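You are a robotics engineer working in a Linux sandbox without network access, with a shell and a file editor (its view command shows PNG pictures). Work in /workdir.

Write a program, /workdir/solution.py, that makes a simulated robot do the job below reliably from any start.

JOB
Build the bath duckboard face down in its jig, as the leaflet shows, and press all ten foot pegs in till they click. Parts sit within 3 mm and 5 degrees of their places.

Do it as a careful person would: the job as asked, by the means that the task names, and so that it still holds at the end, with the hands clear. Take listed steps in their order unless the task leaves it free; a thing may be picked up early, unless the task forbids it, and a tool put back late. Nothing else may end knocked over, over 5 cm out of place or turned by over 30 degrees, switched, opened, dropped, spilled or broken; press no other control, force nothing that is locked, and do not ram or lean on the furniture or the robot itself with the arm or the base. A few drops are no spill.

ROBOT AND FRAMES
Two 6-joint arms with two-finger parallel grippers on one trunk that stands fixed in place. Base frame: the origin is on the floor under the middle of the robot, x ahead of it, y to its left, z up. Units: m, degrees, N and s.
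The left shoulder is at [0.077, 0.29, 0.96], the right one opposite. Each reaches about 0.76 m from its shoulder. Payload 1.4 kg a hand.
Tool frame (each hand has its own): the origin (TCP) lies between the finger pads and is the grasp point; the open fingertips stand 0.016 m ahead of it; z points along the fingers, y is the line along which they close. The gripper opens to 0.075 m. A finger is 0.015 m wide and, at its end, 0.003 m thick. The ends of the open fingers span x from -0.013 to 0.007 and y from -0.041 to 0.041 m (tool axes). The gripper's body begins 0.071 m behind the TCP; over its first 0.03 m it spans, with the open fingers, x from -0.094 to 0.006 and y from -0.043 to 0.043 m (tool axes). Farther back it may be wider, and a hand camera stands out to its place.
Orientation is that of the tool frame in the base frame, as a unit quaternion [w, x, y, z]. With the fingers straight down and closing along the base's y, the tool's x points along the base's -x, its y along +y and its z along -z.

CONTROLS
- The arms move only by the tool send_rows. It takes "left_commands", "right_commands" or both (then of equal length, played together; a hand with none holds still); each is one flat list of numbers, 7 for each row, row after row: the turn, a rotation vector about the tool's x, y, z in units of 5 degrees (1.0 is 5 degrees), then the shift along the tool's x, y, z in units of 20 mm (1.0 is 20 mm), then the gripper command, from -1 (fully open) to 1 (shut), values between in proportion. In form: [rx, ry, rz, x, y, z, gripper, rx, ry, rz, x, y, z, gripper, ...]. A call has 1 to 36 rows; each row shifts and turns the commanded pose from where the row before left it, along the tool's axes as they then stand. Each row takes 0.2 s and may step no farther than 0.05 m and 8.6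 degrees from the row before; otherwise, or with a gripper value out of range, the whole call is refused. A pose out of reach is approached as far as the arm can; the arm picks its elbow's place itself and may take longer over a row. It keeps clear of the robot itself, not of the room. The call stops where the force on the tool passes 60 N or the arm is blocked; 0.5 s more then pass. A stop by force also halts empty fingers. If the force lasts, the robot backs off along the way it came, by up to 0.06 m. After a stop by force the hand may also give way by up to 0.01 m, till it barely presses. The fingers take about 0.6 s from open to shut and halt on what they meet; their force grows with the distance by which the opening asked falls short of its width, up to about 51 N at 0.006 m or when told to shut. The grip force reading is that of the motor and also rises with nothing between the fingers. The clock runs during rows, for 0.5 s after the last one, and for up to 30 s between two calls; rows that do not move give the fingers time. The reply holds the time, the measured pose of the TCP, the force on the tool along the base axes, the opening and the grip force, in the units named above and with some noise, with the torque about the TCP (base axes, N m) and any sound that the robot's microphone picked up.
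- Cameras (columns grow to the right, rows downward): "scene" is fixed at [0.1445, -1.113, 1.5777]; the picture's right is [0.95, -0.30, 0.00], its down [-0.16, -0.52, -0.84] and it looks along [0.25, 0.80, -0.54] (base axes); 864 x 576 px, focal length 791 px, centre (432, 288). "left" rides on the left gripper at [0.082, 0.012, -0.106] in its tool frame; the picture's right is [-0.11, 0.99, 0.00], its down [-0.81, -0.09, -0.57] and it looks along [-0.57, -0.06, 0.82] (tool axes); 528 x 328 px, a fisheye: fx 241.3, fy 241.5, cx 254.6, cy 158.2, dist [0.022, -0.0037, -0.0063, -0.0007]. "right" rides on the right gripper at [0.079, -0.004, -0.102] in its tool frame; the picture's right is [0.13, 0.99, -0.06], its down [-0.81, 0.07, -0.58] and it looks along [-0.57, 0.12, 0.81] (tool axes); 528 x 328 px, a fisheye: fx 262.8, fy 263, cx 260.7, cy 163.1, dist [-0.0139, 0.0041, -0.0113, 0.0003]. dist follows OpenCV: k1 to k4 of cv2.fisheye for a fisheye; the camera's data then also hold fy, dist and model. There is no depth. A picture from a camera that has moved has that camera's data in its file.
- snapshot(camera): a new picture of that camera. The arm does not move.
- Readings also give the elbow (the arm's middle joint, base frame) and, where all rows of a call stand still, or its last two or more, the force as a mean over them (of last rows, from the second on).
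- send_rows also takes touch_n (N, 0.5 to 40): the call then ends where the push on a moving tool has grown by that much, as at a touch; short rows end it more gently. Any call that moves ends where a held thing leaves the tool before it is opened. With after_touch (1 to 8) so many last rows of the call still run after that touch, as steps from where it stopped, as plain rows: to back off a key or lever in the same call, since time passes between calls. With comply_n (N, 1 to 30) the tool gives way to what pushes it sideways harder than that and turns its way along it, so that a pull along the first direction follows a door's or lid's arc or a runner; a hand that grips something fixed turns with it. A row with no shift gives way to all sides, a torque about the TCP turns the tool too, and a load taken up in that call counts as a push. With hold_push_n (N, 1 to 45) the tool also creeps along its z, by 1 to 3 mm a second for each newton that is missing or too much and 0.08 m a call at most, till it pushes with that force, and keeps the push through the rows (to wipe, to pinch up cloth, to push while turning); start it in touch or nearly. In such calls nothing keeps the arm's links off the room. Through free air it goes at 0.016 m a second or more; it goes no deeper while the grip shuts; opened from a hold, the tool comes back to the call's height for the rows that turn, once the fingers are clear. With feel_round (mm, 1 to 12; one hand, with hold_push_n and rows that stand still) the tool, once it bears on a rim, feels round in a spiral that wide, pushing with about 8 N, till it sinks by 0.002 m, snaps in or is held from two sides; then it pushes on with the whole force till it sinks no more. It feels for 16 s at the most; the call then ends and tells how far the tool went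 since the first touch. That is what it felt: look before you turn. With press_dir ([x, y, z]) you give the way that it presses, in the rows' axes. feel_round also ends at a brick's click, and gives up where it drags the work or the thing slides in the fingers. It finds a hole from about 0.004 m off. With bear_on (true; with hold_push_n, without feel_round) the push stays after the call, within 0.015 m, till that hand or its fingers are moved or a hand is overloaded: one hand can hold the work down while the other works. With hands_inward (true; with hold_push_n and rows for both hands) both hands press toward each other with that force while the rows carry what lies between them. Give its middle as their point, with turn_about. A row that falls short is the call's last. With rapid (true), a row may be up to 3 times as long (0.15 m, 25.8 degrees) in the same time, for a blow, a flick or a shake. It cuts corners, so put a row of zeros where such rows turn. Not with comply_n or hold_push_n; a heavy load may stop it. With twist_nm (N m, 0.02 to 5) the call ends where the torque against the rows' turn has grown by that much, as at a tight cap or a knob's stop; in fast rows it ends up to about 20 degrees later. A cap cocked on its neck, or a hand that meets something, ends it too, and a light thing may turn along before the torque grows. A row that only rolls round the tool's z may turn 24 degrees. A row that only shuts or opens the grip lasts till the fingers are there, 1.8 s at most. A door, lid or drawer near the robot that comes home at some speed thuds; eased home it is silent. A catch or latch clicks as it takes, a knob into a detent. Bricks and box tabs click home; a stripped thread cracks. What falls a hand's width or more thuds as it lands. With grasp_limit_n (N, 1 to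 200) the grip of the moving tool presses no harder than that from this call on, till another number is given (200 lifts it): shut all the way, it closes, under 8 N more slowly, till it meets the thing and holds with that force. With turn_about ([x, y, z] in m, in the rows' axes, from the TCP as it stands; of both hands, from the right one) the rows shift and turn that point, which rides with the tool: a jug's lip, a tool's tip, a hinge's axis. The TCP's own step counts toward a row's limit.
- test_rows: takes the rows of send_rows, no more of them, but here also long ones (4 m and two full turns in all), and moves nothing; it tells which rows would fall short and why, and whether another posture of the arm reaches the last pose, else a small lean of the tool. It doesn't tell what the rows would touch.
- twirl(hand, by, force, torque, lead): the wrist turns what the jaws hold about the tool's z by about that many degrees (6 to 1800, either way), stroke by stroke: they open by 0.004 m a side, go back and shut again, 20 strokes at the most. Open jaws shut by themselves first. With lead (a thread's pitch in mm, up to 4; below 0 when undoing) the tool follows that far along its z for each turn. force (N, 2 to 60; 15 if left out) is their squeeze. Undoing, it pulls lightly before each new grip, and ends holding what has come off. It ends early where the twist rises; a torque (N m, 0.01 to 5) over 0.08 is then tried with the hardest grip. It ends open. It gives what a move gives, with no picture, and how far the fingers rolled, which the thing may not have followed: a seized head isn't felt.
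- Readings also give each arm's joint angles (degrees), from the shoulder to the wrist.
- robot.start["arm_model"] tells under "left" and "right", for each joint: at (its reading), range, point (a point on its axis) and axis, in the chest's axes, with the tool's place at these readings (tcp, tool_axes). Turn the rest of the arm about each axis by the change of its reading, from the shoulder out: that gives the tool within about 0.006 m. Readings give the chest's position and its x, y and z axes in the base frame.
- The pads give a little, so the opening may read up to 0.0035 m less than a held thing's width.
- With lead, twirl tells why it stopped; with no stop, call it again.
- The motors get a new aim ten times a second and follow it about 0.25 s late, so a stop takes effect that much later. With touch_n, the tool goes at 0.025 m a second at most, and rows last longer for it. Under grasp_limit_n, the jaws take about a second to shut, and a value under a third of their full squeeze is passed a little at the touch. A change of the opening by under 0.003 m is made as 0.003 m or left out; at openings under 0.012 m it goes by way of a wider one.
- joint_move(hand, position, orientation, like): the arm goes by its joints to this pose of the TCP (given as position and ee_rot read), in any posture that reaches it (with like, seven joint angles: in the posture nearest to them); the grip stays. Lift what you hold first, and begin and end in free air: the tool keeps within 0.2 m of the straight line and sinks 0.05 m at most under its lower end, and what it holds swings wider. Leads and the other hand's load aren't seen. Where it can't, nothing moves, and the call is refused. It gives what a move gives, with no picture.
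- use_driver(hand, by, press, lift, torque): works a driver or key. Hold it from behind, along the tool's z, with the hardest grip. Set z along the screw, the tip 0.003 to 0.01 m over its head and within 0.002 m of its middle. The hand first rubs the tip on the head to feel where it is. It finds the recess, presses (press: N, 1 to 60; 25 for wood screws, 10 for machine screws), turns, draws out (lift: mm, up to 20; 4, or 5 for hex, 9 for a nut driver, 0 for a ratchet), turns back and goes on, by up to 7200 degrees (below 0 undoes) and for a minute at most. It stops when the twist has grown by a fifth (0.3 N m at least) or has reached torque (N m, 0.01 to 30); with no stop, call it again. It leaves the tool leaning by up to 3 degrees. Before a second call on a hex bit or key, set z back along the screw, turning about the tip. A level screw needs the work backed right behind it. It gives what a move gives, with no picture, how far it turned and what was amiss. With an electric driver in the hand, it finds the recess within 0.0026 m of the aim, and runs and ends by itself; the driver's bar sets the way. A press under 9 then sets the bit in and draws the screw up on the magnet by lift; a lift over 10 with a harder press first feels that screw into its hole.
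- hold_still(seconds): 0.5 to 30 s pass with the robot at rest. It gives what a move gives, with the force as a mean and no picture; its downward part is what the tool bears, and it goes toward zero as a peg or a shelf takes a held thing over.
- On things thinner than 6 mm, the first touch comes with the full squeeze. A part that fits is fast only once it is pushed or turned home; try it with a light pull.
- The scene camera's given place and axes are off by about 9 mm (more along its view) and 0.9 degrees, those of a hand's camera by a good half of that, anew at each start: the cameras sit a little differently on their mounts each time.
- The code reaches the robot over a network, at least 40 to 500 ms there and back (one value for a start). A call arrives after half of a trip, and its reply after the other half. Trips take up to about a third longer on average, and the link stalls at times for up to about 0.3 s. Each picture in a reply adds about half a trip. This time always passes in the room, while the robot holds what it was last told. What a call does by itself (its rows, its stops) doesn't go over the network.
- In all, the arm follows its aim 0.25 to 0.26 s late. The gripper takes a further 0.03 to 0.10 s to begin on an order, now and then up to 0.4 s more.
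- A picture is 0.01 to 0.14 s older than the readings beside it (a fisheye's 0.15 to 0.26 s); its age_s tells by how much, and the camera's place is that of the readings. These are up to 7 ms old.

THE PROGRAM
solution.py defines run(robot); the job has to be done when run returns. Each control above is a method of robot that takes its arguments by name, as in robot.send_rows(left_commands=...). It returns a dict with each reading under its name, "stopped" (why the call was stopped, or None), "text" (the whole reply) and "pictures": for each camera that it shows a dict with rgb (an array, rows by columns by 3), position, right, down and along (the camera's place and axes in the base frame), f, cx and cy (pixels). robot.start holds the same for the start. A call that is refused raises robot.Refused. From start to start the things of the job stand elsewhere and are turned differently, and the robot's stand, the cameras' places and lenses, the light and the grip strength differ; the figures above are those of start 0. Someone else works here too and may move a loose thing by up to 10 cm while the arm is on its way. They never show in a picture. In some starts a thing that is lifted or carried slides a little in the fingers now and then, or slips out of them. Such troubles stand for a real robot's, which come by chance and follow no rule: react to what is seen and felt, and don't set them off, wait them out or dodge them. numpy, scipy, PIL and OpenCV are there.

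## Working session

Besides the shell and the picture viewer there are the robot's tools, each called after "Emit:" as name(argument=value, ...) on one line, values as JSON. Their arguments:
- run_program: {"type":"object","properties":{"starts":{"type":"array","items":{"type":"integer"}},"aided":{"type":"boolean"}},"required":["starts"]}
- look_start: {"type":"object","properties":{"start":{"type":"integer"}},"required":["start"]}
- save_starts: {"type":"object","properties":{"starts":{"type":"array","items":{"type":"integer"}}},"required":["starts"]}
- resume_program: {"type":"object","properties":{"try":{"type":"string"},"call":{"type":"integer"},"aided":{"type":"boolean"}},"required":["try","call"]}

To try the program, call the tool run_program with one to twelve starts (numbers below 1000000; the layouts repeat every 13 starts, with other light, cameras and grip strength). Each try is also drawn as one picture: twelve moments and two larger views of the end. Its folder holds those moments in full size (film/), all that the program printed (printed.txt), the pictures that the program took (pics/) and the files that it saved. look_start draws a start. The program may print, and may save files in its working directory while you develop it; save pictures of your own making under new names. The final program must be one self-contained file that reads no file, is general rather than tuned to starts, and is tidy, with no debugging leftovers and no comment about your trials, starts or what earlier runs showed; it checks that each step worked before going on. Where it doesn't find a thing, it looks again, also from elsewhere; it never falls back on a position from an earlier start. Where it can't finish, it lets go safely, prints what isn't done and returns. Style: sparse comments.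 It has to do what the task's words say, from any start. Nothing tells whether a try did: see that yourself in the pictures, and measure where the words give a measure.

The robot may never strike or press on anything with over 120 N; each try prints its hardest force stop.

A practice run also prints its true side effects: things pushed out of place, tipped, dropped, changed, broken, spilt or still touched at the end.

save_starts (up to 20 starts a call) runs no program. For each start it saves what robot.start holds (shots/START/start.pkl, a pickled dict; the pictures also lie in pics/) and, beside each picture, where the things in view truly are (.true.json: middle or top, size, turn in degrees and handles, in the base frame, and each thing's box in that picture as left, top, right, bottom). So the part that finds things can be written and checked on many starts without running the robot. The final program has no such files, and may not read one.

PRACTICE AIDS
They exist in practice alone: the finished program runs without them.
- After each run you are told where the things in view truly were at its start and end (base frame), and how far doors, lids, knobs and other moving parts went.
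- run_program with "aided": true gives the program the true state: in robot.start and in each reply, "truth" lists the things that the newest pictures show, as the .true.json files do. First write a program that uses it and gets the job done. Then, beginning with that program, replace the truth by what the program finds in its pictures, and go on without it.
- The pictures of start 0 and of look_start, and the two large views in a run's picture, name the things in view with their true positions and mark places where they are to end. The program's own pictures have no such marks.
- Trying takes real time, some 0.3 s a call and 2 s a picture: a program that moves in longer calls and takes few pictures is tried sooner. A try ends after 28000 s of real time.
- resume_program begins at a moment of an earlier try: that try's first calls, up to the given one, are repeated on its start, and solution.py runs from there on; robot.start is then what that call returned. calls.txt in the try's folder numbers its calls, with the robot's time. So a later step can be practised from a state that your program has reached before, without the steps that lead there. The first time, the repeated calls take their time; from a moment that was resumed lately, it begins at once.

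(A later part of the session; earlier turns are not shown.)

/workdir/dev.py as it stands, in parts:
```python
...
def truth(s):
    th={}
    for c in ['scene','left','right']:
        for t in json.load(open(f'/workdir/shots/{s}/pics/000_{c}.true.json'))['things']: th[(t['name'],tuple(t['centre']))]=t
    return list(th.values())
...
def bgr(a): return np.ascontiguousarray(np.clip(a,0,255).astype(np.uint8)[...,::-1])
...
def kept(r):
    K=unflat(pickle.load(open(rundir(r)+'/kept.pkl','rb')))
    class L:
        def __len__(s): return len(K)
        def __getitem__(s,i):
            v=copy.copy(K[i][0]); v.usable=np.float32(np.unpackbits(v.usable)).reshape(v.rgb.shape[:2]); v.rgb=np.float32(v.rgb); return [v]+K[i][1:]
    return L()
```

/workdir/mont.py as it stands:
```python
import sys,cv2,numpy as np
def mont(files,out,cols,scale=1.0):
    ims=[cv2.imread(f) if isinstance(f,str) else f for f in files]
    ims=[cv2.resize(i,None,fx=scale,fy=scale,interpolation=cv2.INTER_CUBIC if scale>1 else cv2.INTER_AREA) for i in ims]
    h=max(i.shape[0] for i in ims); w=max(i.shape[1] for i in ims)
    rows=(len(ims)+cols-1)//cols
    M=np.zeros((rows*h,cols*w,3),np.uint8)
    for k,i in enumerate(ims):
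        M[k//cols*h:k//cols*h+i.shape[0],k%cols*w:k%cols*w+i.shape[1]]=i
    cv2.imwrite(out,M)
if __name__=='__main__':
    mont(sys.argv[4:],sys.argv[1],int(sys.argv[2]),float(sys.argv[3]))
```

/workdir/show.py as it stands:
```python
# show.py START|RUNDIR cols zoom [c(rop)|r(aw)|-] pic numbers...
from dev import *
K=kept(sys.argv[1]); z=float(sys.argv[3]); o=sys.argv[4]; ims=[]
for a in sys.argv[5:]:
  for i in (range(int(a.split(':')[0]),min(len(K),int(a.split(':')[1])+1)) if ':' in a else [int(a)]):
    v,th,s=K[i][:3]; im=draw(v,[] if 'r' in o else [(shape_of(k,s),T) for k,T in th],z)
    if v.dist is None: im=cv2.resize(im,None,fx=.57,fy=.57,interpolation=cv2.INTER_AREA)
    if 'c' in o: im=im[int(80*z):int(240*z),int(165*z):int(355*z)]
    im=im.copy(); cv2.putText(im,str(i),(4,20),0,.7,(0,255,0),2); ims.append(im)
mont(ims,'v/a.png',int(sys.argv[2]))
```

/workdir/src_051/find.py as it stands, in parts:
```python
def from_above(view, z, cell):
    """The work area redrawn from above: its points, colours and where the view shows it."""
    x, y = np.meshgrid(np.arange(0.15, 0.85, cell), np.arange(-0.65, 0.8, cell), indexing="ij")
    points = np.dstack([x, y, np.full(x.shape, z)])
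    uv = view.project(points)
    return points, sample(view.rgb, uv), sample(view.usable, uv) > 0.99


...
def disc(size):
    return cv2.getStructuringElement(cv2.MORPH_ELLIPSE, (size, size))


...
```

Emit:
run_program(starts=[172,175,176,177,178,179,180,181])

```text
start 172: the program ran to its end; ended at 1256 s after 423 calls; force stops 0; side effects: none; picture: runs/053_start172/film.png
truly, at the start (base frame, m): duckboard jig middle [0.531, 0.046, 0.76], turned -89.0 degrees; cypress slat middle [0.541, 0.241, 0.752], turned 178.0 degrees; cypress slat middle [0.541, 0.295, 0.752], turned 175.0 degrees; cypress slat middle [0.554, 0.354, 0.752], turned 175.0 degrees; cypress slat middle [0.543, 0.417, 0.752], turned -7.0 degrees; cypress slat middle [0.551, 0.47, 0.752], turned 172.0 degrees; notched batten middle [0.514, -0.129, 0.754], turned 93.0 degrees; notched batten middle [0.483, -0.18, 0.754], turned -89.0 degrees; foot peg middle [0.398, -0.23, 0.764], turned 77.0 degrees; foot peg middle [0.394, -0.277, 0.764], turned -137.0 degrees; foot peg middle [0.391, -0.323, 0.764], turned -61.0 degrees; foot peg middle [0.444, -0.234, 0.764], turned -13.0 degrees; foot peg middle [0.44, -0.28, 0.764], turned -65.0 degrees; foot peg middle [0.436, -0.327, 0.764], turned -20.0 degrees; foot peg middle [0.585, -0.232, 0.753], turned 87.0 degrees; foot peg middle [0.505, -0.367, 0.753], turned -154.0 degrees
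truly, at the end (base frame, m): duckboard jig middle [0.531, 0.045, 0.76], turned -89.0 degrees; cypress slat middle [0.615, 0.047, 0.761], turned 91.0 degrees; cypress slat middle [0.573, 0.046, 0.761], turned 91.0 degrees; cypress slat middle [0.489, 0.045, 0.761], turned 91.0 degrees; cypress slat middle [0.531, 0.045, 0.761], turned -89.0 degrees; cypress slat middle [0.448, 0.044, 0.761], turned 91.0 degrees; notched batten middle [0.53, 0.11, 0.773], turned 91.0 degrees; notched batten middle [0.532, -0.019, 0.773], turned -89.0 degrees; foot peg middle [0.49, -0.02, 0.777], turned 91.0 degrees; foot peg middle [0.532, -0.019, 0.777], turned -117.0 degrees; foot peg middle [0.488, 0.109, 0.777], turned -21.0 degrees; foot peg middle [0.616, -0.018, 0.777], turned 11.0 degrees; foot peg middle [0.449, -0.02, 0.776], turned -36.0 degrees; foot peg middle [0.574, -0.018, 0.777], turned 9.0 degrees; foot peg middle [0.53, 0.11, 0.776], turned -178.0 degrees; foot peg middle [0.572, 0.111, 0.777], turned 145.0 degrees
The duckboard is built, and all ten pegs have clicked.

start 175: the program ran to its end; ended at 1393 s after 449 calls; force stops 0; side effects: none; picture: runs/053_start175/film.png
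truly, at the start (base frame, m): duckboard jig middle [0.512, 0.114, 0.753], turned -84.0 degrees; cypress slat middle [0.495, 0.279, 0.745], turned -180.0 degrees; cypress slat middle [0.517, 0.338, 0.745], turned 178.0 degrees; cypress slat middle [0.489, 0.402, 0.745], turned -180.0 degrees; cypress slat middle [0.498, 0.449, 0.745], turned 180.0 degrees; cypress slat middle [0.491, 0.502, 0.745], turned -178.0 degrees; notched batten middle [0.518, -0.056, 0.747], turned 92.0 degrees; notched batten middle [0.529, -0.097, 0.747], turned -85.0 degrees; foot peg middle [0.431, -0.163, 0.757], turned 97.0 degrees; foot peg middle [0.433, -0.207, 0.757], turned -81.0 degrees; foot peg middle [0.435, -0.251, 0.757], turned -88.0 degrees; foot peg middle [0.474, -0.162, 0.757], turned -51.0 degrees; foot peg middle [0.476, -0.205, 0.757], turned 176.0 degrees; foot peg middle [0.478, -0.249, 0.757], turned -88.0 degrees; foot peg middle [0.652, -0.142, 0.746], turned 171.0 degrees; foot peg middle [0.548, -0.33, 0.739], turned -29.0 degrees
truly, at the end (base frame, m): duckboard jig middle [0.511, 0.114, 0.753], turned -84.0 degrees; cypress slat middle [0.472, 0.109, 0.754], turned 96.0 degrees; cypress slat middle [0.55, 0.118, 0.754], turned 96.0 degrees; cypress slat middle [0.511, 0.113, 0.754], turned 96.0 degrees; cypress slat middle [0.589, 0.122, 0.754], turned 96.0 degrees; cypress slat middle [0.433, 0.105, 0.754], turned 96.0 degrees; notched batten middle [0.504, 0.174, 0.765], turned 96.0 degrees; notched batten middle [0.517, 0.053, 0.765], turned -84.0 degrees; foot peg middle [0.465, 0.169, 0.769], turned 132.0 degrees; foot peg middle [0.479, 0.049, 0.769], turned -62.0 degrees; foot peg middle [0.426, 0.165, 0.769], turned -44.0 degrees; foot peg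 middle [0.557, 0.058, 0.769], turned -36.0 degrees; foot peg middle [0.44, 0.044, 0.768], turned -159.0 degrees; foot peg middle [0.518, 0.053, 0.769], turned -59.0 degrees; foot peg middle [0.596, 0.062, 0.769], turned -135.0 degrees; foot peg middle [0.582, 0.183, 0.768], turned 159.0 degrees
The duckboard is built, and all ten pegs have clicked.

start 176: the program ran to its end; ended at 1505 s after 479 calls; force stops 0; side effects: none; picture: runs/053_start176/film.png
truly, at the start (base frame, m): duckboard jig middle [0.534, 0.099, 0.764], turned -95.0 degrees; cypress slat middle [0.525, 0.31, 0.755], turned 6.0 degrees; cypress slat middle [0.511, 0.364, 0.755], turned -178.0 degrees; cypress slat middle [0.519, 0.418, 0.755], turned -175.0 degrees; cypress slat middle [0.506, 0.483, 0.755], turned -3.0 degrees; cypress slat middle [0.424, 0.529, 0.755], turned -2.0 degrees; notched batten middle [0.286, -0.043, 0.749], turned -54.0 degrees; notched batten middle [0.535, -0.103, 0.757], turned 96.0 degrees; foot peg middle [0.414, -0.186, 0.767], turned -77.0 degrees; foot peg middle [0.438, -0.221, 0.768], turned -88.0 degrees; foot peg middle [0.44, -0.267, 0.768], turned 126.0 degrees; foot peg middle [0.481, -0.172, 0.768], turned 11.0 degrees; foot peg middle [0.483, -0.219, 0.768], turned 98.0 degrees; foot peg middle [0.485, -0.265, 0.768], turned -120.0 degrees; foot peg middle [0.64, -0.14, 0.757], turned 122.0 degrees; foot peg middle [0.608, -0.177, 0.757], turned 176.0 degrees
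truly, at the end (base frame, m): duckboard jig middle [0.532, 0.1, 0.764], turned -95.0 degrees; cypress slat middle [0.49, 0.104, 0.765], turned -95.0 degrees; cypress slat middle [0.573, 0.096, 0.765], turned -95.0 degrees; cypress slat middle [0.448, 0.107, 0.765], turned 85.0 degrees; cypress slat middle [0.531, 0.1, 0.765], turned -95.0 degrees; cypress slat middle [0.614, 0.093, 0.765], turned 85.0 degrees; notched batten middle [0.536, 0.164, 0.777], turned 85.0 degrees; notched batten middle [0.525, 0.036, 0.777], turned 85.0 degrees; foot peg middle [0.609, 0.028, 0.78], turned -41.0 degrees; foot peg middle [0.526, 0.036, 0.78], turned -67.0 degrees; foot peg middle [0.484, 0.039, 0.78], turned 151.0 degrees; foot peg middle [0.62, 0.157, 0.78], turned 44.0 degrees; foot peg middle [0.567, 0.032, 0.78], turned 117.0 degrees; foot peg middle [0.443, 0.043, 0.781], turned -89.0 degrees; foot peg middle [0.454, 0.172, 0.78], turned 170.0 degrees; foot peg middle [0.578, 0.161, 0.78], turned 153.0 degrees
The duckboard is built, and all ten pegs have clicked.

start 177: the program ran to its end; ended at 1650 s after 518 calls; force stops 0; side effects: none; picture: runs/053_start177/film.png
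truly, at the start (base frame, m): duckboard jig middle [0.5, 0.181, 0.753], turned -85.0 degrees; cypress slat middle [0.446, 0.358, 0.745], turned -165.0 degrees; cypress slat middle [0.437, 0.414, 0.745], turned 10.0 degrees; cypress slat middle [0.434, 0.461, 0.745], turned -169.0 degrees; cypress slat middle [0.418, 0.521, 0.745], turned -168.0 degrees; cypress slat middle [0.412, 0.584, 0.745], turned -172.0 degrees; notched batten middle [0.495, -0.006, 0.747], turned 100.0 degrees; notched batten middle [0.304, 0.027, 0.739], turned 175.0 degrees; foot peg middle [0.418, -0.108, 0.758], turned 4.0 degrees; foot peg middle [0.425, -0.152, 0.758], turned 70.0 degrees; foot peg middle [0.431, -0.196, 0.758], turned -159.0 degrees; foot peg middle [0.462, -0.101, 0.758], turned -141.0 degrees; foot peg middle [0.468, -0.146, 0.758], turned -130.0 degrees; foot peg middle [0.475, -0.19, 0.758], turned 155.0 degrees; foot peg middle [0.648, -0.087, 0.747], turned 69.0 degrees; foot peg middle [0.587, -0.05, 0.747], turned -45.0 degrees
truly, at the end (base frame, m): duckboard jig middle [0.499, 0.181, 0.753], turned -85.0 degrees; cypress slat middle [0.579, 0.188, 0.755], turned -85.0 degrees; cypress slat middle [0.539, 0.184, 0.755], turned -85.0 degrees; cypress slat middle [0.459, 0.177, 0.755], turned 95.0 degrees; cypress slat middle [0.499, 0.181, 0.755], turned 95.0 degrees; cypress slat middle [0.419, 0.174, 0.755], turned 95.0 degrees; notched batten middle [0.493, 0.242, 0.766], turned 95.0 degrees; notched batten middle [0.504, 0.119, 0.766], turned -85.0 degrees; foot peg middle [0.504, 0.119, 0.769], turned 36.0 degrees; foot peg middle [0.414, 0.236, 0.769], turned 110.0 degrees; foot peg middle [0.464, 0.116, 0.769], turned -135.0 degrees; foot peg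 middle [0.584, 0.126, 0.769], turned -111.0 degrees; foot peg middle [0.454, 0.239, 0.769], turned -90.0 degrees; foot peg middle [0.424, 0.112, 0.769], turned -176.0 degrees; foot peg middle [0.493, 0.243, 0.769], turned -157.0 degrees; foot peg middle [0.544, 0.122, 0.769], turned -131.0 degrees
The duckboard is built, and all ten pegs have clicked.

start 178: the program ran to its end; ended at 1489 s after 470 calls; force stops 0; side effects: none; picture: runs/053_start178/film.png
truly, at the start (base frame, m): duckboard jig middle [0.559, 0.102, 0.754], turned -163.0 degrees; cypress slat middle [0.536, 0.286, 0.745], turned -173.0 degrees; cypress slat middle [0.538, 0.338, 0.745], turned -176.0 degrees; cypress slat middle [0.536, 0.396, 0.745], turned -177.0 degrees; cypress slat middle [0.531, 0.449, 0.745], turned -174.0 degrees; cypress slat middle [0.519, 0.502, 0.745], turned -172.0 degrees; notched batten middle [0.584, -0.081, 0.747], turned 104.0 degrees; notched batten middle [0.588, -0.145, 0.747], turned 100.0 degrees; foot peg middle [0.516, -0.199, 0.758], turned 69.0 degrees; foot peg middle [0.522, -0.245, 0.758], turned -104.0 degrees; foot peg middle [0.51, -0.301, 0.758], turned -12.0 degrees; foot peg middle [0.56, -0.193, 0.758], turned 80.0 degrees; foot peg middle [0.567, -0.238, 0.758], turned -58.0 degrees; foot peg middle [0.574, -0.284, 0.758], turned -96.0 degrees; foot peg middle [0.706, -0.238, 0.747], turned -31.0 degrees; foot peg middle [0.635, -0.302, 0.747], turned 170.0 degrees
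truly, at the end (base frame, m): duckboard jig middle [0.558, 0.102, 0.754], turned -163.0 degrees; cypress slat middle [0.581, 0.023, 0.755], turned -163.0 degrees; cypress slat middle [0.569, 0.063, 0.755], turned -163.0 degrees; cypress slat middle [0.557, 0.102, 0.755], turned -163.0 degrees; cypress slat middle [0.533, 0.182, 0.755], turned -163.0 degrees; cypress slat middle [0.545, 0.142, 0.755], turned -163.0 degrees; notched batten middle [0.496, 0.084, 0.767], turned -163.0 degrees; notched batten middle [0.618, 0.121, 0.767], turned -163.0 degrees; foot peg middle [0.595, 0.2, 0.77], turned 109.0 degrees; foot peg middle [0.496, 0.084, 0.771], turned -60.0 degrees; foot peg middle [0.52, 0.004, 0.771], turned 27.0 degrees; foot peg middle [0.484, 0.123, 0.771], turned 104.0 degrees; foot peg middle [0.508, 0.044, 0.771], turned -18.0 degrees; foot peg middle [0.472, 0.163, 0.77], turned -50.0 degrees; foot peg middle [0.619, 0.121, 0.77], turned -143.0 degrees; foot peg middle [0.642, 0.042, 0.77], turned 151.0 degrees
The duckboard is built, and all ten pegs have clicked.

start 179: the program ran to its end; ended at 631 s after 195 calls; force stops 0; side effects: none; picture: runs/053_start179/film.png
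truly, at the start (base frame, m): duckboard jig middle [0.533, 0.249, 0.759], turned -67.0 degrees; cypress slat middle [0.48, 0.435, 0.751], turned -173.0 degrees; cypress slat middle [0.427, 0.476, 0.751], turned -167.0 degrees; cypress slat middle [0.484, 0.553, 0.751], turned -174.0 degrees; cypress slat middle [0.468, 0.599, 0.751], turned -173.0 degrees; cypress slat middle [0.45, 0.657, 0.751], turned -175.0 degrees; notched batten middle [0.362, 0.176, 0.748], turned -176.0 degrees; notched batten middle [0.535, 0.029, 0.753], turned 96.0 degrees; foot peg middle [0.443, -0.036, 0.764], turned 64.0 degrees; foot peg middle [0.449, -0.081, 0.764], turned -83.0 degrees; foot peg middle [0.454, -0.127, 0.764], turned -8.0 degrees; foot peg middle [0.487, -0.031, 0.764], turned -81.0 degrees; foot peg middle [0.493, -0.076, 0.764], turned 70.0 degrees; foot peg middle [0.487, -0.143, 0.764], turned 41.0 degrees; foot peg middle [0.615, -0.055, 0.752], turned 63.0 degrees; foot peg middle [0.542, -0.142, 0.752], turned 175.0 degrees
truly, at the end (base frame, m): duckboard jig middle [0.533, 0.249, 0.759], turned -67.0 degrees; cypress slat middle [0.534, 0.249, 0.761], turned 113.0 degrees; cypress slat middle [0.609, 0.28, 0.761], turned -67.0 degrees; cypress slat middle [0.496, 0.233, 0.761], turned 113.0 degrees; cypress slat middle [0.571, 0.265, 0.761], turned 113.0 degrees; cypress slat middle [0.459, 0.218, 0.761], turned 113.0 degrees; notched batten middle [0.362, 0.176, 0.748], turned -176.0 degrees; notched batten middle [0.558, 0.192, 0.772], turned 113.0 degrees; foot peg middle [0.443, -0.036, 0.764], turned 64.0 degrees; foot peg middle [0.449, -0.081, 0.764], turned -83.0 degrees; foot peg middle [0.454, -0.127, 0.764], turned -8.0 degrees; foot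 peg middle [0.487, -0.031, 0.764], turned -81.0 degrees; foot peg middle [0.493, -0.076, 0.764], turned 70.0 degrees; foot peg middle [0.487, -0.143, 0.764], turned 41.0 degrees; foot peg middle [0.614, -0.055, 0.753], turned 147.0 degrees; foot peg middle [0.542, -0.142, 0.753], turned -95.0 degrees
Stopped: no batten was found
Not in place: 1 batten(s), 10 peg(s)

start 180: the program ran to its end; ended at 1393 s after 445 calls; force stops 0; side effects: none; picture: runs/053_start180/film.png
truly, at the start (base frame, m): duckboard jig middle [0.513, 0.11, 0.754], turned -90.0 degrees; cypress slat middle [0.521, 0.273, 0.746], turned 178.0 degrees; cypress slat middle [0.449, 0.328, 0.746], turned 3.0 degrees; cypress slat middle [0.503, 0.381, 0.746], turned -177.0 degrees; cypress slat middle [0.494, 0.437, 0.746], turned -174.0 degrees; cypress slat middle [0.498, 0.492, 0.746], turned -177.0 degrees; notched batten middle [0.469, -0.082, 0.748], turned -78.0 degrees; notched batten middle [0.34, 0.07, 0.74], turned 23.0 degrees; foot peg middle [0.437, -0.18, 0.758], turned -90.0 degrees; foot peg middle [0.439, -0.223, 0.758], turned -69.0 degrees; foot peg middle [0.441, -0.267, 0.758], turned 131.0 degrees; foot peg middle [0.48, -0.178, 0.758], turned -31.0 degrees; foot peg middle [0.482, -0.221, 0.758], turned -50.0 degrees; foot peg middle [0.484, -0.265, 0.758], turned 131.0 degrees; foot peg middle [0.632, -0.178, 0.747], turned -160.0 degrees; foot peg middle [0.654, -0.128, 0.747], turned 144.0 degrees
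truly, at the end (base frame, m): duckboard jig middle [0.513, 0.109, 0.754], turned -90.0 degrees; cypress slat middle [0.473, 0.109, 0.755], turned 90.0 degrees; cypress slat middle [0.59, 0.11, 0.755], turned 90.0 degrees; cypress slat middle [0.551, 0.11, 0.755], turned -90.0 degrees; cypress slat middle [0.512, 0.11, 0.755], turned 90.0 degrees; cypress slat middle [0.434, 0.109, 0.755], turned 90.0 degrees; notched batten middle [0.511, 0.17, 0.766], turned -90.0 degrees; notched batten middle [0.512, 0.049, 0.766], turned 90.0 degrees; foot peg middle [0.59, 0.171, 0.77], turned -42.0 degrees; foot peg middle [0.552, 0.049, 0.77], turned -55.0 degrees; foot peg middle [0.435, 0.048, 0.769], turned -173.0 degrees; foot peg middle [0.433, 0.169, 0.769], turned -2.0 degrees; foot peg middle [0.513, 0.049, 0.77], turned -36.0 degrees; foot peg middle [0.474, 0.048, 0.77], turned -178.0 degrees; foot peg middle [0.473, 0.17, 0.769], turned 153.0 degrees; foot peg middle [0.551, 0.17, 0.769], turned 152.0 degrees
The duckboard is built, and all ten pegs have clicked.

start 181: the program ran to its end; ended at 1367 s after 441 calls; force stops 0; side effects: none; picture: runs/053_start181/film.png
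truly, at the start (base frame, m): duckboard jig middle [0.528, 0.011, 0.754], turned -102.0 degrees; cypress slat middle [0.567, 0.183, 0.746], turned 168.0 degrees; cypress slat middle [0.587, 0.256, 0.746], turned 167.0 degrees; cypress slat middle [0.59, 0.306, 0.746], turned 166.0 degrees; cypress slat middle [0.604, 0.361, 0.746], turned -9.0 degrees; cypress slat middle [0.618, 0.417, 0.746], turned 166.0 degrees; notched batten middle [0.472, -0.152, 0.748], turned 78.0 degrees; notched batten middle [0.459, -0.191, 0.748], turned 75.0 degrees; foot peg middle [0.363, -0.228, 0.758], turned 57.0 degrees; foot peg middle [0.353, -0.271, 0.758], turned 22.0 degrees; foot peg middle [0.342, -0.315, 0.758], turned -66.0 degrees; foot peg middle [0.406, -0.238, 0.758], turned 146.0 degrees; foot peg middle [0.395, -0.282, 0.758], turned -34.0 degrees; foot peg middle [0.385, -0.325, 0.758], turned -14.0 degrees; foot peg middle [0.411, -0.394, 0.74], turned -29.0 degrees; foot peg middle [0.451, -0.402, 0.74], turned -155.0 degrees
truly, at the end (base frame, m): duckboard jig middle [0.527, 0.01, 0.754], turned -102.0 degrees; cypress slat middle [0.605, -0.006, 0.755], turned 78.0 degrees; cypress slat middle [0.487, 0.018, 0.755], turned 78.0 degrees; cypress slat middle [0.566, 0.002, 0.755], turned 78.0 degrees; cypress slat middle [0.448, 0.026, 0.755], turned -101.0 degrees; cypress slat middle [0.526, 0.01, 0.755], turned 78.0 degrees; notched batten middle [0.539, 0.071, 0.767], turned 78.0 degrees; notched batten middle [0.514, -0.051, 0.767], turned 78.0 degrees; foot peg middle [0.475, -0.043, 0.77], turned 72.0 degrees; foot peg middle [0.553, -0.059, 0.77], turned 41.0 degrees; foot peg middle [0.514, -0.051, 0.77], turned -36.0 degrees; foot peg middle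 [0.461, 0.087, 0.77], turned 176.0 degrees; foot peg middle [0.593, -0.067, 0.77], turned -10.0 degrees; foot peg middle [0.436, -0.035, 0.77], turned 21.0 degrees; foot peg middle [0.5, 0.079, 0.77], turned 166.0 degrees; foot peg middle [0.539, 0.071, 0.77], turned -128.0 degrees
The duckboard is built, and all ten pegs have clicked.
```

```bash
cd /workdir; grep -E 'found|plain|plan |FAILED|MOVED' runs/053_start179/notes.txt | cut -c1-130 | head -60; sed -n '1,/^def stance/p' src/find.py; cat src/cam.py
```

```text
c0 t0 p-1 MOVED
c50 t183 p18 found batten [536.2 34.8 759.1] 5.90 0 1.00
c50 t183 p18 found slat [424.5 479.9 758.0] 12.85 0 1.00
c50 t183 p18 found slat [466.1 602.8 757.9] 7.25 0 1.00
c50 t183 p18 found slat [478.8 438.6 758.3] 7.61 0 1.00
c50 t183 p18 found slat [481.9 556.1 758.3] 5.74 0 1.00
c50 t183 p18 found slat [447.1 659.6 758.2] 5.21 0 1.00
c50 t183 p18 plan slat 4 left 1.13 0 tilt -10.00 along 0.01 roll 0.00 face 0
c64 t223 p23 plan slat 3 left 0.26 0 tilt 10.00 along -0.01 roll 0.00 face 0
c78 t259 p28 plan slat 2 left 0.06 0 tilt 0.00 along 0.00 roll 0.00 face 0
c92 t295 p33 plan slat 1 left 0.15 0 tilt 5.00 along -0.01 roll 0.00 face 0
c106 t330 p38 plan slat 0 left 0.37 0 tilt 15.00 along -0.01 roll 0.00 face 0
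c122 t372 p44 plan batten 1 left 0.51 0 tilt 20.00 along -0.01 roll 0.00 face 0
c139 t416 p50 plain batten 1 0.46 [701.8 369.9 765.8] -82.71
c140 t416 p51 plain batten 1 0.45 [701.6 368.7 766.4] -82.86
c143 t430 p52 plain batten 1 0.68 [365.6 174.5 769.1] 94.94
c146 t441 p53 plain batten 1 0.63 [676.8 410.1 776.3] 91.52
c148 t450 p54 plain batten 1 0.26 [713.3 362.2 776.1] 97.26
c150 t455 p55 plain batten 1 0.64 [488.6 369.6 765.0] -156.91
c153 t468 p56 plain batten 1 0.31 [711.4 343.1 775.9] 97.34
c155 t475 p57 plain batten 1 0.00 [747.9 483.7 769.3] 146.49
c159 t494 p58 plain batten 1 0.39 [720.1 229.9 775.9] -82.69
c161 t499 p59 plain batten 1 0.69 [719.9 218.0 777.5] -82.74
c166 t518 p60 plain batten 1 0.32 [726.1 332.7 773.7] 97.34
c170 t537 p61 plain batten 1 0.73 [704.0 -228.7 761.4] -172.29
c173 t550 p62 plain batten 1 0.27 [476.8 -325.5 759.6] 7.74
c177 t566 p63 plain batten 1 0.18 [481.5 214.9 763.5] -66.97
c179 t573 p64 plain batten 1 0.65 [686.6 401.6 777.3] -84.19
c182 t585 p65 plain batten 1 0.29 [716.5 403.7 775.0] 97.41
c184 t592 p66 plain batten 1 0.38 [472.5 694.4 760.2] -171.97
c186 t598 p67 plain batten 1 0.00 [753.9 498.7 769.3] 148.86
c190 t614 p68 plain batten 1 0.29 [187.6 -555.4 764.4] 68.27
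c192 t620 p69 plain batten 1 0.05 [245.7 -186.6 760.9] -13.28
c194 t626 p70 plain batten 1 0.33 [612.1 -631.2 762.5] 4.92
    raise Failure(f"no {kind} was found")
<run_path>.Failure: no batten was found


def from_above(view, z, cell):
    """The work area redrawn from above: its points, colours and where the view shows it."""
    x, y = np.meshgrid(np.arange(0.15, 0.85, cell), np.arange(-0.65, 0.8, cell), indexing="ij")
    points = np.dstack([x, y, np.full(x.shape, z)])
    uv = view.project(points)
    return points, sample(view.rgb, uv), sample(view.usable, uv) > 0.99


def peaks(score, size, floor):
    cells = np.argwhere((score == ndimage.maximum_filter(score, size)) & (score > floor))
    return tuple(cells[np.argsort(-score[tuple(cells.T)])].T)


def disc(size):
    return cv2.getStructuringElement(cv2.MORPH_ELLIPSE, (size, size))


def darkness(rgb):
    """By what share each cell is darker than what lies round it."""
    grey = rgb[..., :2].mean(2) + 10
    return np.minimum(1 - grey / cv2.morphologyEx(grey, cv2.MORPH_CLOSE, disc(9)), 0.4)


def match_marks(view, z, marked, clear, period, keep, measure=darkness):
    """Poses at which some points fall on marks and the clear ones do not."""
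    cell = 0.003
    points, rgb, shown = from_above(view, z, cell)
    marks = cv2.GaussianBlur(measure(rgb) * shown, (0, 0), 0.8)
    found = []
    for yaw in np.arange(0, period, 2.5 * DEG):
        kernel = np.zeros((121, 121), np.float32)
        for spots, weight in ((marked, 1), (clear, -1)):
            np.add.at(kernel, tuple(np.int32(np.round(spots @ about(2, yaw).T / cell + 60)).T[:2]), weight / len(spots))
        score = cv2.filter2D(marks, -1, kernel, borderType=cv2.BORDER_CONSTANT)
        best = np.unravel_index(score.argmax(), score.shape)
        found.append((score[best], pose(about(2, yaw), points[best])))
    return [T for _, T in sorted(found, key=lambda entry: -entry[0])[:keep]]


def find_jig(view, level, scale):
    fits = []
    for size in (scale - 0.02, scale + 0.02):
        shape = jig_shape(size)
        grid = np.mgrid[-0.128:0.129:0.004, -0.112:0.113:0.004, 0.003:0.004].reshape(3, -1).T * size
        gap = (np.abs(grid[:, None] - shape.boxes[1:, :3]) - shape.boxes[1:, 3:]).max(2).min(1)
        for T in match_marks(view, level + PLATE * size, grid[gap < 0], grid[(gap > 0.005) & (gap < 0.03)], np.pi, 2):
            fits.append(search(view, shape, T, [1.5, 1.5, 2, 6, 6, 6], count=500))
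    return max(fits, key=merit)


def find_block(view, level, scale):
    """The best fit of the pegs' block; its support also counts how even its top is and how dark its holes are."""
    def rated(found):
        top, marks = (view.project(apply(found.T, points)) for points in (between, holes[:, None] + 0.003 * ring))
        top, marks = (np.log(sample(view.rgb, uv) + 10)[shown] for uv, shown in (
            (top, sample(view.usable, top) > 0.99), (marks, sample(view.usable, marks).min(1) > 0.99)))
        if len(marks) < 4 or len(top) < 20:
            return found._replace(support=0.0)
        even = (np.abs(top - np.median(top, 0)).max(1) < 0.2).mean()
        dark = ((marks - np.median(top, 0)).mean(2).min(1) < -0.15).mean()
        return found._replace(support=found.support * min(even / 0.65, dark / 0.8, 1))

    shape, holes, ring = drilled_shape(scale, BLOCK, []), BLOCK_HOLES * scale, about(2, np.arange(8) * np.pi / 4)[:, 0]
    between = (holes[:, None] + 0.018 * ring).reshape(-1, 3)
    fits = [rated(search(view, shape, T @ shift([step, 0, 0]), [0.7, 0.7, 3, 5, 5, 4], count=300))
            for T in match_marks(view, level + BLOCK[2], holes, between, 2 * np.pi, 6) for step in (-0.046, 0, 0.046)]
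    return max(fits, key=merit)


def dark_spots(view, z):
    """Where a view has small round marks that may be holes."""
    points, rgb, shown = from_above(view, z, 0.0015)
    grey = cv2.GaussianBlur(rgb[..., 0], (0, 0), 1.0) + 10
    ring = cv2.circle(np.zeros((13, 13), np.uint8), (6, 6), 5, 1)
    score = (1 - grey / cv2.erode(grey, ring)) * cv2.erode(np.uint8(shown), ring)
    return points[peaks(score, 7, 0.15)][:80]


def hole_rows(spots, holes):
    """Poses of a bar at which two, or of a longer row at least three, of its holes fall on spots."""
    poses = []
    a, b = spots[np.array(np.triu_indices(len(spots), 1))]
    for first, last in itertools.combinations(holes, 2):
        for k in np.flatnonzero(np.abs(norm(b - a, axis=1) / (last - first) - 1) < 0.07):
            row = a[k] + np.outer((holes - first) / (last - first), b[k] - a[k])
            T = pose(about(2, np.arctan2(*(b[k] - a[k])[1::-1]) % np.pi), row.mean(0))
            hits = (norm(row[:, None] - spots, axis=2).min(1) < 0.004).sum()
            repeats = (np.allclose(T, other, atol=[0.05] * 3 + [0.004]) for other in poses)
            if hits >= min(len(holes), 3) and not any(repeats):
                poses.append(T)
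    return poses


def find_bars(view, scale, heights):
    """The slats and battens that a view shows, the clearest first; some are the same bar read differently."""
    rated = []
    for z in heights:
        spots = dark_spots(view, z)
        for kind, holes in (("slat", SLAT_HOLES), ("batten", BATTEN_HOLES)):
            shape = bar_shape(scale, kind)
            for T in hole_rows(spots, scale * holes[:, 0]):
                found = fit(view, shape, T, [3, 1.5, 1.5, 4, 4, 5], reaches=(3, 2, 2))
                if found.support > 0.75 and found.count > 0.62 * len(shape.rows):
                    rated.append((merit(found), kind, found))
    return [(kind, found) for _, kind, found in sorted(rated, key=lambda entry: -entry[0])]


def same_bar(first, second):
    T = inv(first) @ second
    return abs(T[0, 3]) < 0.18 and abs(T[1, 3]) < 0.016 and abs(T[0, 0]) > 0.98


def find_plain_bar(view, kind, scale, z, known):
    """The best fit of a bar that shows no holes, and which of its faces is up."""
    def warmth(rgb):
        tint = np.log(rgb + 10) @ np.float32([1, -0.6 if kind == "slat" else -1, 0])
        return np.minimum(cv2.morphologyEx(tint, cv2.MORPH_TOPHAT, disc(19)), 0.25)

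    axis, guesses, rated = np.outer(np.linspace(-0.11, 0.11, 45), [scale, 0, 0]), [], []
    beside, elsewhere = np.r_[axis + [0, 0.03, 0], axis - [0, 0.03, 0]], view.without(known, 1)
    for T in match_marks(elsewhere, z, axis, beside, np.pi, 40, warmth):
        if len(guesses) < 4 and not any(same_bar(T, other) for other in guesses):
            guesses.append(T)
    for T, (face, end) in itertools.product(guesses, ((1, 0), (2, 0) if kind == "slat" else (1, np.pi))):
        shape = bar_shape(scale, kind, face)
        found = search(view, shape, T @ spin(end), [2, 1, 2, 10, 5, 6])
        uv = view.project(apply(found.T, 0.9 * axis))
        shades = np.log(sample(view.rgb, uv) + 10)[sample(elsewhere.usable, uv) > 0.99]
        wooden = (len(shades) > 25 and np.median(shades @ [1, 0, -1]) > 0.15
                  and np.percentile(np.abs(np.diff(shades.T)), 90) < 0.08)
        rated.append((found._replace(support=merit(found) / len(shape.rows) * wooden), face))
    return max(rated, key=lambda entry: entry[0].support)


def upside_down(view, kind, T, scale):
    """Whether a slat shows no hole, or a batten the light and dark bands of its lugs."""
    zones = SLAT_HOLES[:, 0] if kind == "slat" else BATTEN_HOLES[1:, 0] - PITCH / 2
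    x, y = np.mgrid[-0.011:0.011:23j, -1:1:8j].reshape(2, -1)
    points = np.stack(np.broadcast_arrays(zones[:, None] + x, y * (0.002 if kind == "slat" else 0.007), 0), -1)
    uv = view.project(apply(T, scale * points))
    shades = np.log(sample(view.rgb, uv).mean(2) + 10).reshape(-1, 23, 8).mean(2)[sample(view.usable, uv).min(1) > 0.99]
    steps = shades[:, 3:] - shades[:, :-3]
    marked = (np.minimum(steps.max(1), -steps.min(1)) > 0.07).sum()
    return marked == 0 < len(shades) if kind == "slat" else marked > 1


def round_heads(view, z):
    """Where a view has dark round things of the size of a peg's head."""
    cell = 0.0015
    points, rgb, shown = from_above(view, z, cell)
    green = cv2.GaussianBlur(np.log(rgb[..., 1] + 10), (0, 0), 1.0)
    slope = np.array(np.gradient(green))
    slope *= shown / (norm(slope, axis=0) + 0.015)
    outward = np.mgrid[-8:9, -8:9] * cell
    radius = norm(outward, axis=0) + 1e-9
    ring = np.exp(-((radius - HEAD_R) / 0.0012) ** 2)
    score = sum(cv2.filter2D(part, -1, axis / radius * ring / ring.sum()) for part, axis in zip(slope, outward))
    return points[peaks(score * shown, 7, 0.45)][:60]


def pale_shanks(view, z):
    """Middles and directions of short pale bars with something dark at an end."""
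    cell = 0.0015
    points, rgb, shown = from_above(view, z, cell)
    shades = cv2.GaussianBlur(np.log(rgb + 10), (0, 0), 0.8)
    pallor, grey = shades @ np.float32([-1, 1, 1]), shades.mean(2)
    cells = np.argwhere(cv2.morphologyEx(pallor, cv2.MORPH_TOPHAT, np.ones((7, 7), np.uint8)) * shown > 0.15)[:20000]
    score, yaws = np.zeros(shown.shape), np.zeros(shown.shape)
    for yaw in np.arange(36 * bool(len(cells))) * 10 * DEG:
        def at(image, spots):
            offsets = np.array(spots) * 0.001 / cell @ about(2, yaw)[:2, :2].T
            return sample(image, (cells + offsets[:, None])[..., ::-1])
        along = [(-6, 0), (0, 0), (6, 0)]
        beside = np.sort(at(pallor, [(-4, 7), (5, 7), (-4, -7), (5, -7), (16, 0)]), 0)[-3:].mean(0)
        head = at(grey, [(-15, 0), (-15, 4), (-15, -4)]).mean(0)
        here = np.minimum(at(pallor, along).min(0) - beside, at(grey, along).min(0) - head - 0.2)
        better = here > score[tuple(cells.T)]
        score[tuple(cells[better].T)], yaws[tuple(cells[better].T)] = here[better], yaw
    best = peaks(score, 9, 0.15)
    return list(zip(points[best], yaws[best]))[:60]


def resting(view, point, height, things, floor):
    """Where the sight line through a point is that high over the floor, or over a top that it meets."""
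    spots = [(view.on_level(point, thing.place[2] + height), thing) for thing in things]
    return [view.on_level(point, floor + height)] + [
        spot for spot, thing in spots if thing.shape.distance(apply(inv(thing.T), spot - height * UP)) < 0.003]


def lying(head, yaw, scale, slope=0.0):
    """Pose of a peg on its side, with its head at a point and its tip toward a heading and down a slope."""
    R = about(2, yaw) @ about(1, slope - np.pi / 2)
    return pose(R, head - scale * R @ HEAD)


def stance(T):


class View:
    """A picture with its lens; T is the camera's pose in the room."""

    def __init__(self, picture):
        self.rgb = cv2.GaussianBlur(np.asarray(picture["rgb"], np.float32), (0, 0), 0.6)
        self.faintest = 1 + 2 * np.percentile(np.abs(self.rgb[:, 1:] - self.rgb[:, :-1]).mean(2), 50)
        axes = np.array([picture[k] for k in ("right", "down", "along")], float).T
        self.T = pose(Rotation.from_matrix(axes).as_matrix(), picture["position"])
        self.focal = np.array([picture["f"], picture.get("fy", picture["f"])], float)
        self.centre = np.array([picture["cx"], picture["cy"]], float) - 0.5
        self.dist = np.asarray(picture["dist"], float) if picture.get("model") == "fisheye" else None
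        self.usable = np.zeros(self.rgb.shape[:2], np.float32)
        self.usable[3:-3, 3:-3] = 1
        if self.dist is not None:
            v, u = np.indices(self.usable.shape)
            self.usable[np.hypot(u - u.mean(), v - v.mean()) > 0.95 * u.mean()] = 0

    def bend(self, angle):
        a2, k = angle * angle, self.dist
        return angle * (1 + a2 * (k[0] + a2 * (k[1] + a2 * (k[2] + a2 * k[3]))))

    def project(self, points):
        local = apply(inv(self.T), points)
        if self.dist is None:
            return local[..., :2] / np.maximum(local[..., 2:], 0.02) * self.focal + self.centre
        radius = np.maximum(np.hypot(local[..., 0], local[..., 1]), 1e-9)
        angle = np.arctan2(radius, local[..., 2])
        bent = self.bend(np.minimum(angle, 1.25)) + np.maximum(angle - 1.25, 0)
        return local[..., :2] * (bent / radius)[..., None] * self.focal + self.centre

    def on_level(self, points, z):
        """Where the sight lines through points meet a level."""
        rays = points - self.T[:3, 3]
        return self.T[:3, 3] + rays * (z - self.T[2, 3]) / rays[..., 2:]

    def without(self, lumps, grow=3):
        """The same view with the outlines of some convex point sets ruled out."""
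        other = copy.copy(self)
        other.usable = self.usable.copy()
        for lump in lumps:
            lump = lump[apply(inv(self.T), lump)[:, 2] > 0.005]
            if len(lump) > 2:
                hull = cv2.convexHull(np.int32(np.round(self.project(lump))))
                cv2.fillConvexPoly(other.usable, hull, 0)
                cv2.polylines(other.usable, [hull], True, 0, 2 * grow)
        return other


def sample(image, uv):
    uv = np.asarray(uv, np.float32)
    if uv.ndim == 2:
        return sample(image, uv[None])[0] if len(uv) else np.zeros((0,) + image.shape[2:])
    return cv2.remap(image, uv, None, cv2.INTER_LINEAR)
```

View /workdir/runs/053_start179/film.png

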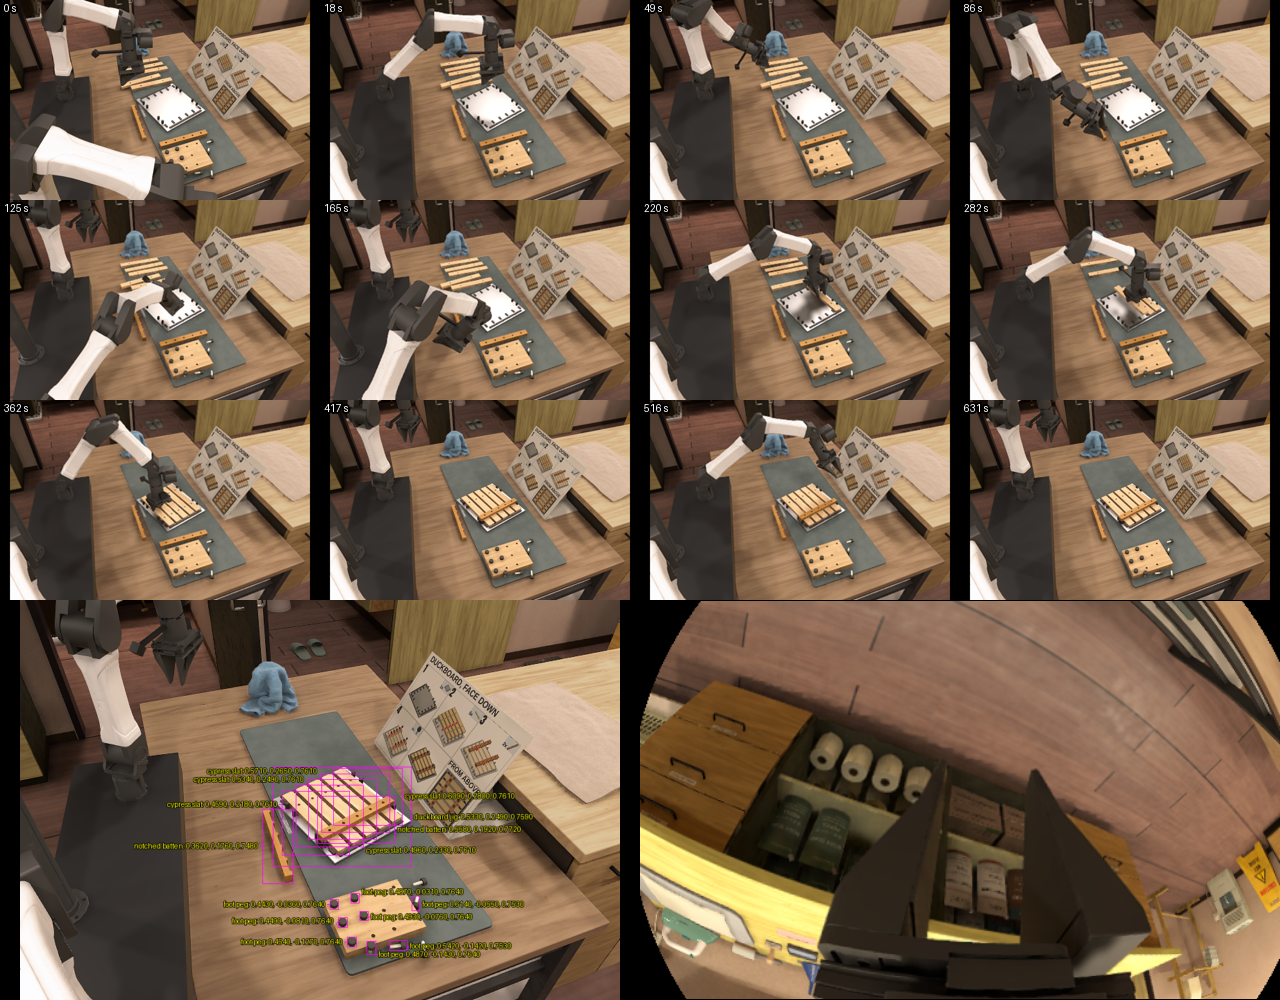

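```bash
cd /workdir && python show.py 053_start179 2 1.3 r 52 53 63 50
```

```text
(no output)
```

View /workdir/v/a.png

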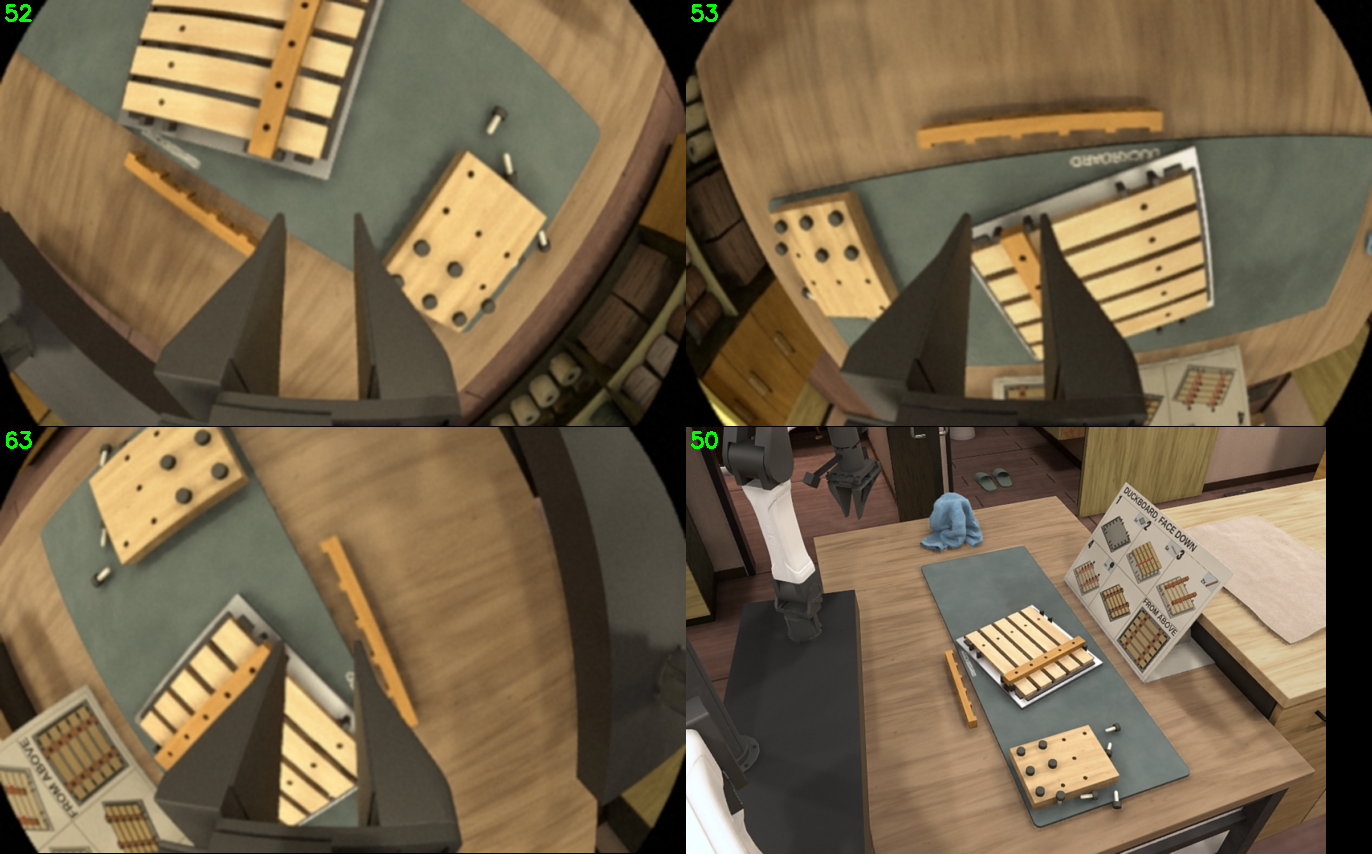

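```bash
cd /workdir && ls shots | tr '\n' ' '; cat > t81.py <<'E'
from dev import *
n=0
for s in sorted(map(int,os.listdir('shots'))):
    th=truth(s); n+=1
    for t in th:
        if 'batten' in t['name'] or 'slat' in t['name']:
            h=t['foot_top_z'][1]-t['foot_top_z'][0]
            if h>0.0205: print(s,s%13,t['name'],t['centre'],t['size'],t['foot_top_z'])
print(n)
K=kept('053_start179'); ims=[]
for i in (50,53,63):
    v,th,s,level=K[i][:4]
    P,rgb,shown=from_above(v,level+0.02,0.003)
    ims.append(bgr(rgb*shown[...,None])[:,100:])
    for w in ([1,-1,0],[1,0,-1]):
        tint=np.log(rgb+10)@np.float32(w)
        m=np.minimum(cv2.morphologyEx(tint,cv2.MORPH_TOPHAT,disc(19)),0.5)*shown
        ims.append(bgr(np.dstack([m*510]*3))[:,100:])
mont(ims,'v/a.png',3)
E
python t81.py; grep -l 'found .* [12] [01]\.[0-9]*$' runs/0*/notes.txt; ls t*.py | tr '\n' ' '; grep -l find_plain_bar t*.py
```

```text
0 1 10 1000 11 12 123456 13 14 15 16 17 18 19 2 2001 3 3002 4 40003 5 50004 6 600005 654321 7 700006 8 800007 9 900008 999999 10 10 notched batten [0.376, 0.177, 0.749] [0.023, 0.217, 0.017] [0.736, 0.762]
32
runs/047_start151/notes.txt
runs/049_start153/notes.txt
t1.py t10.py t11.py t12.py t13.py t14.py t15.py t16.py t17.py t18.py t19.py t2.py t20.py t21.py t22.py t23.py t24.py t25.py t26.py t27.py t28.py t29.py t3.py t30.py t31.py t32.py t33.py t34.py t35.py t36.py t37.py t4.py t40.py t41.py t42.py t43.py t44.py t45.py t5.py t6.py t60.py t61.py t62.py t63.py t64.py t65.py t66.py t67.py t68.py t7.py t70.py t71.py t72.py t73.py t74.py t75.py t8.py t80.py t81.py t9.py tt.py t37.py
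t75.py
```

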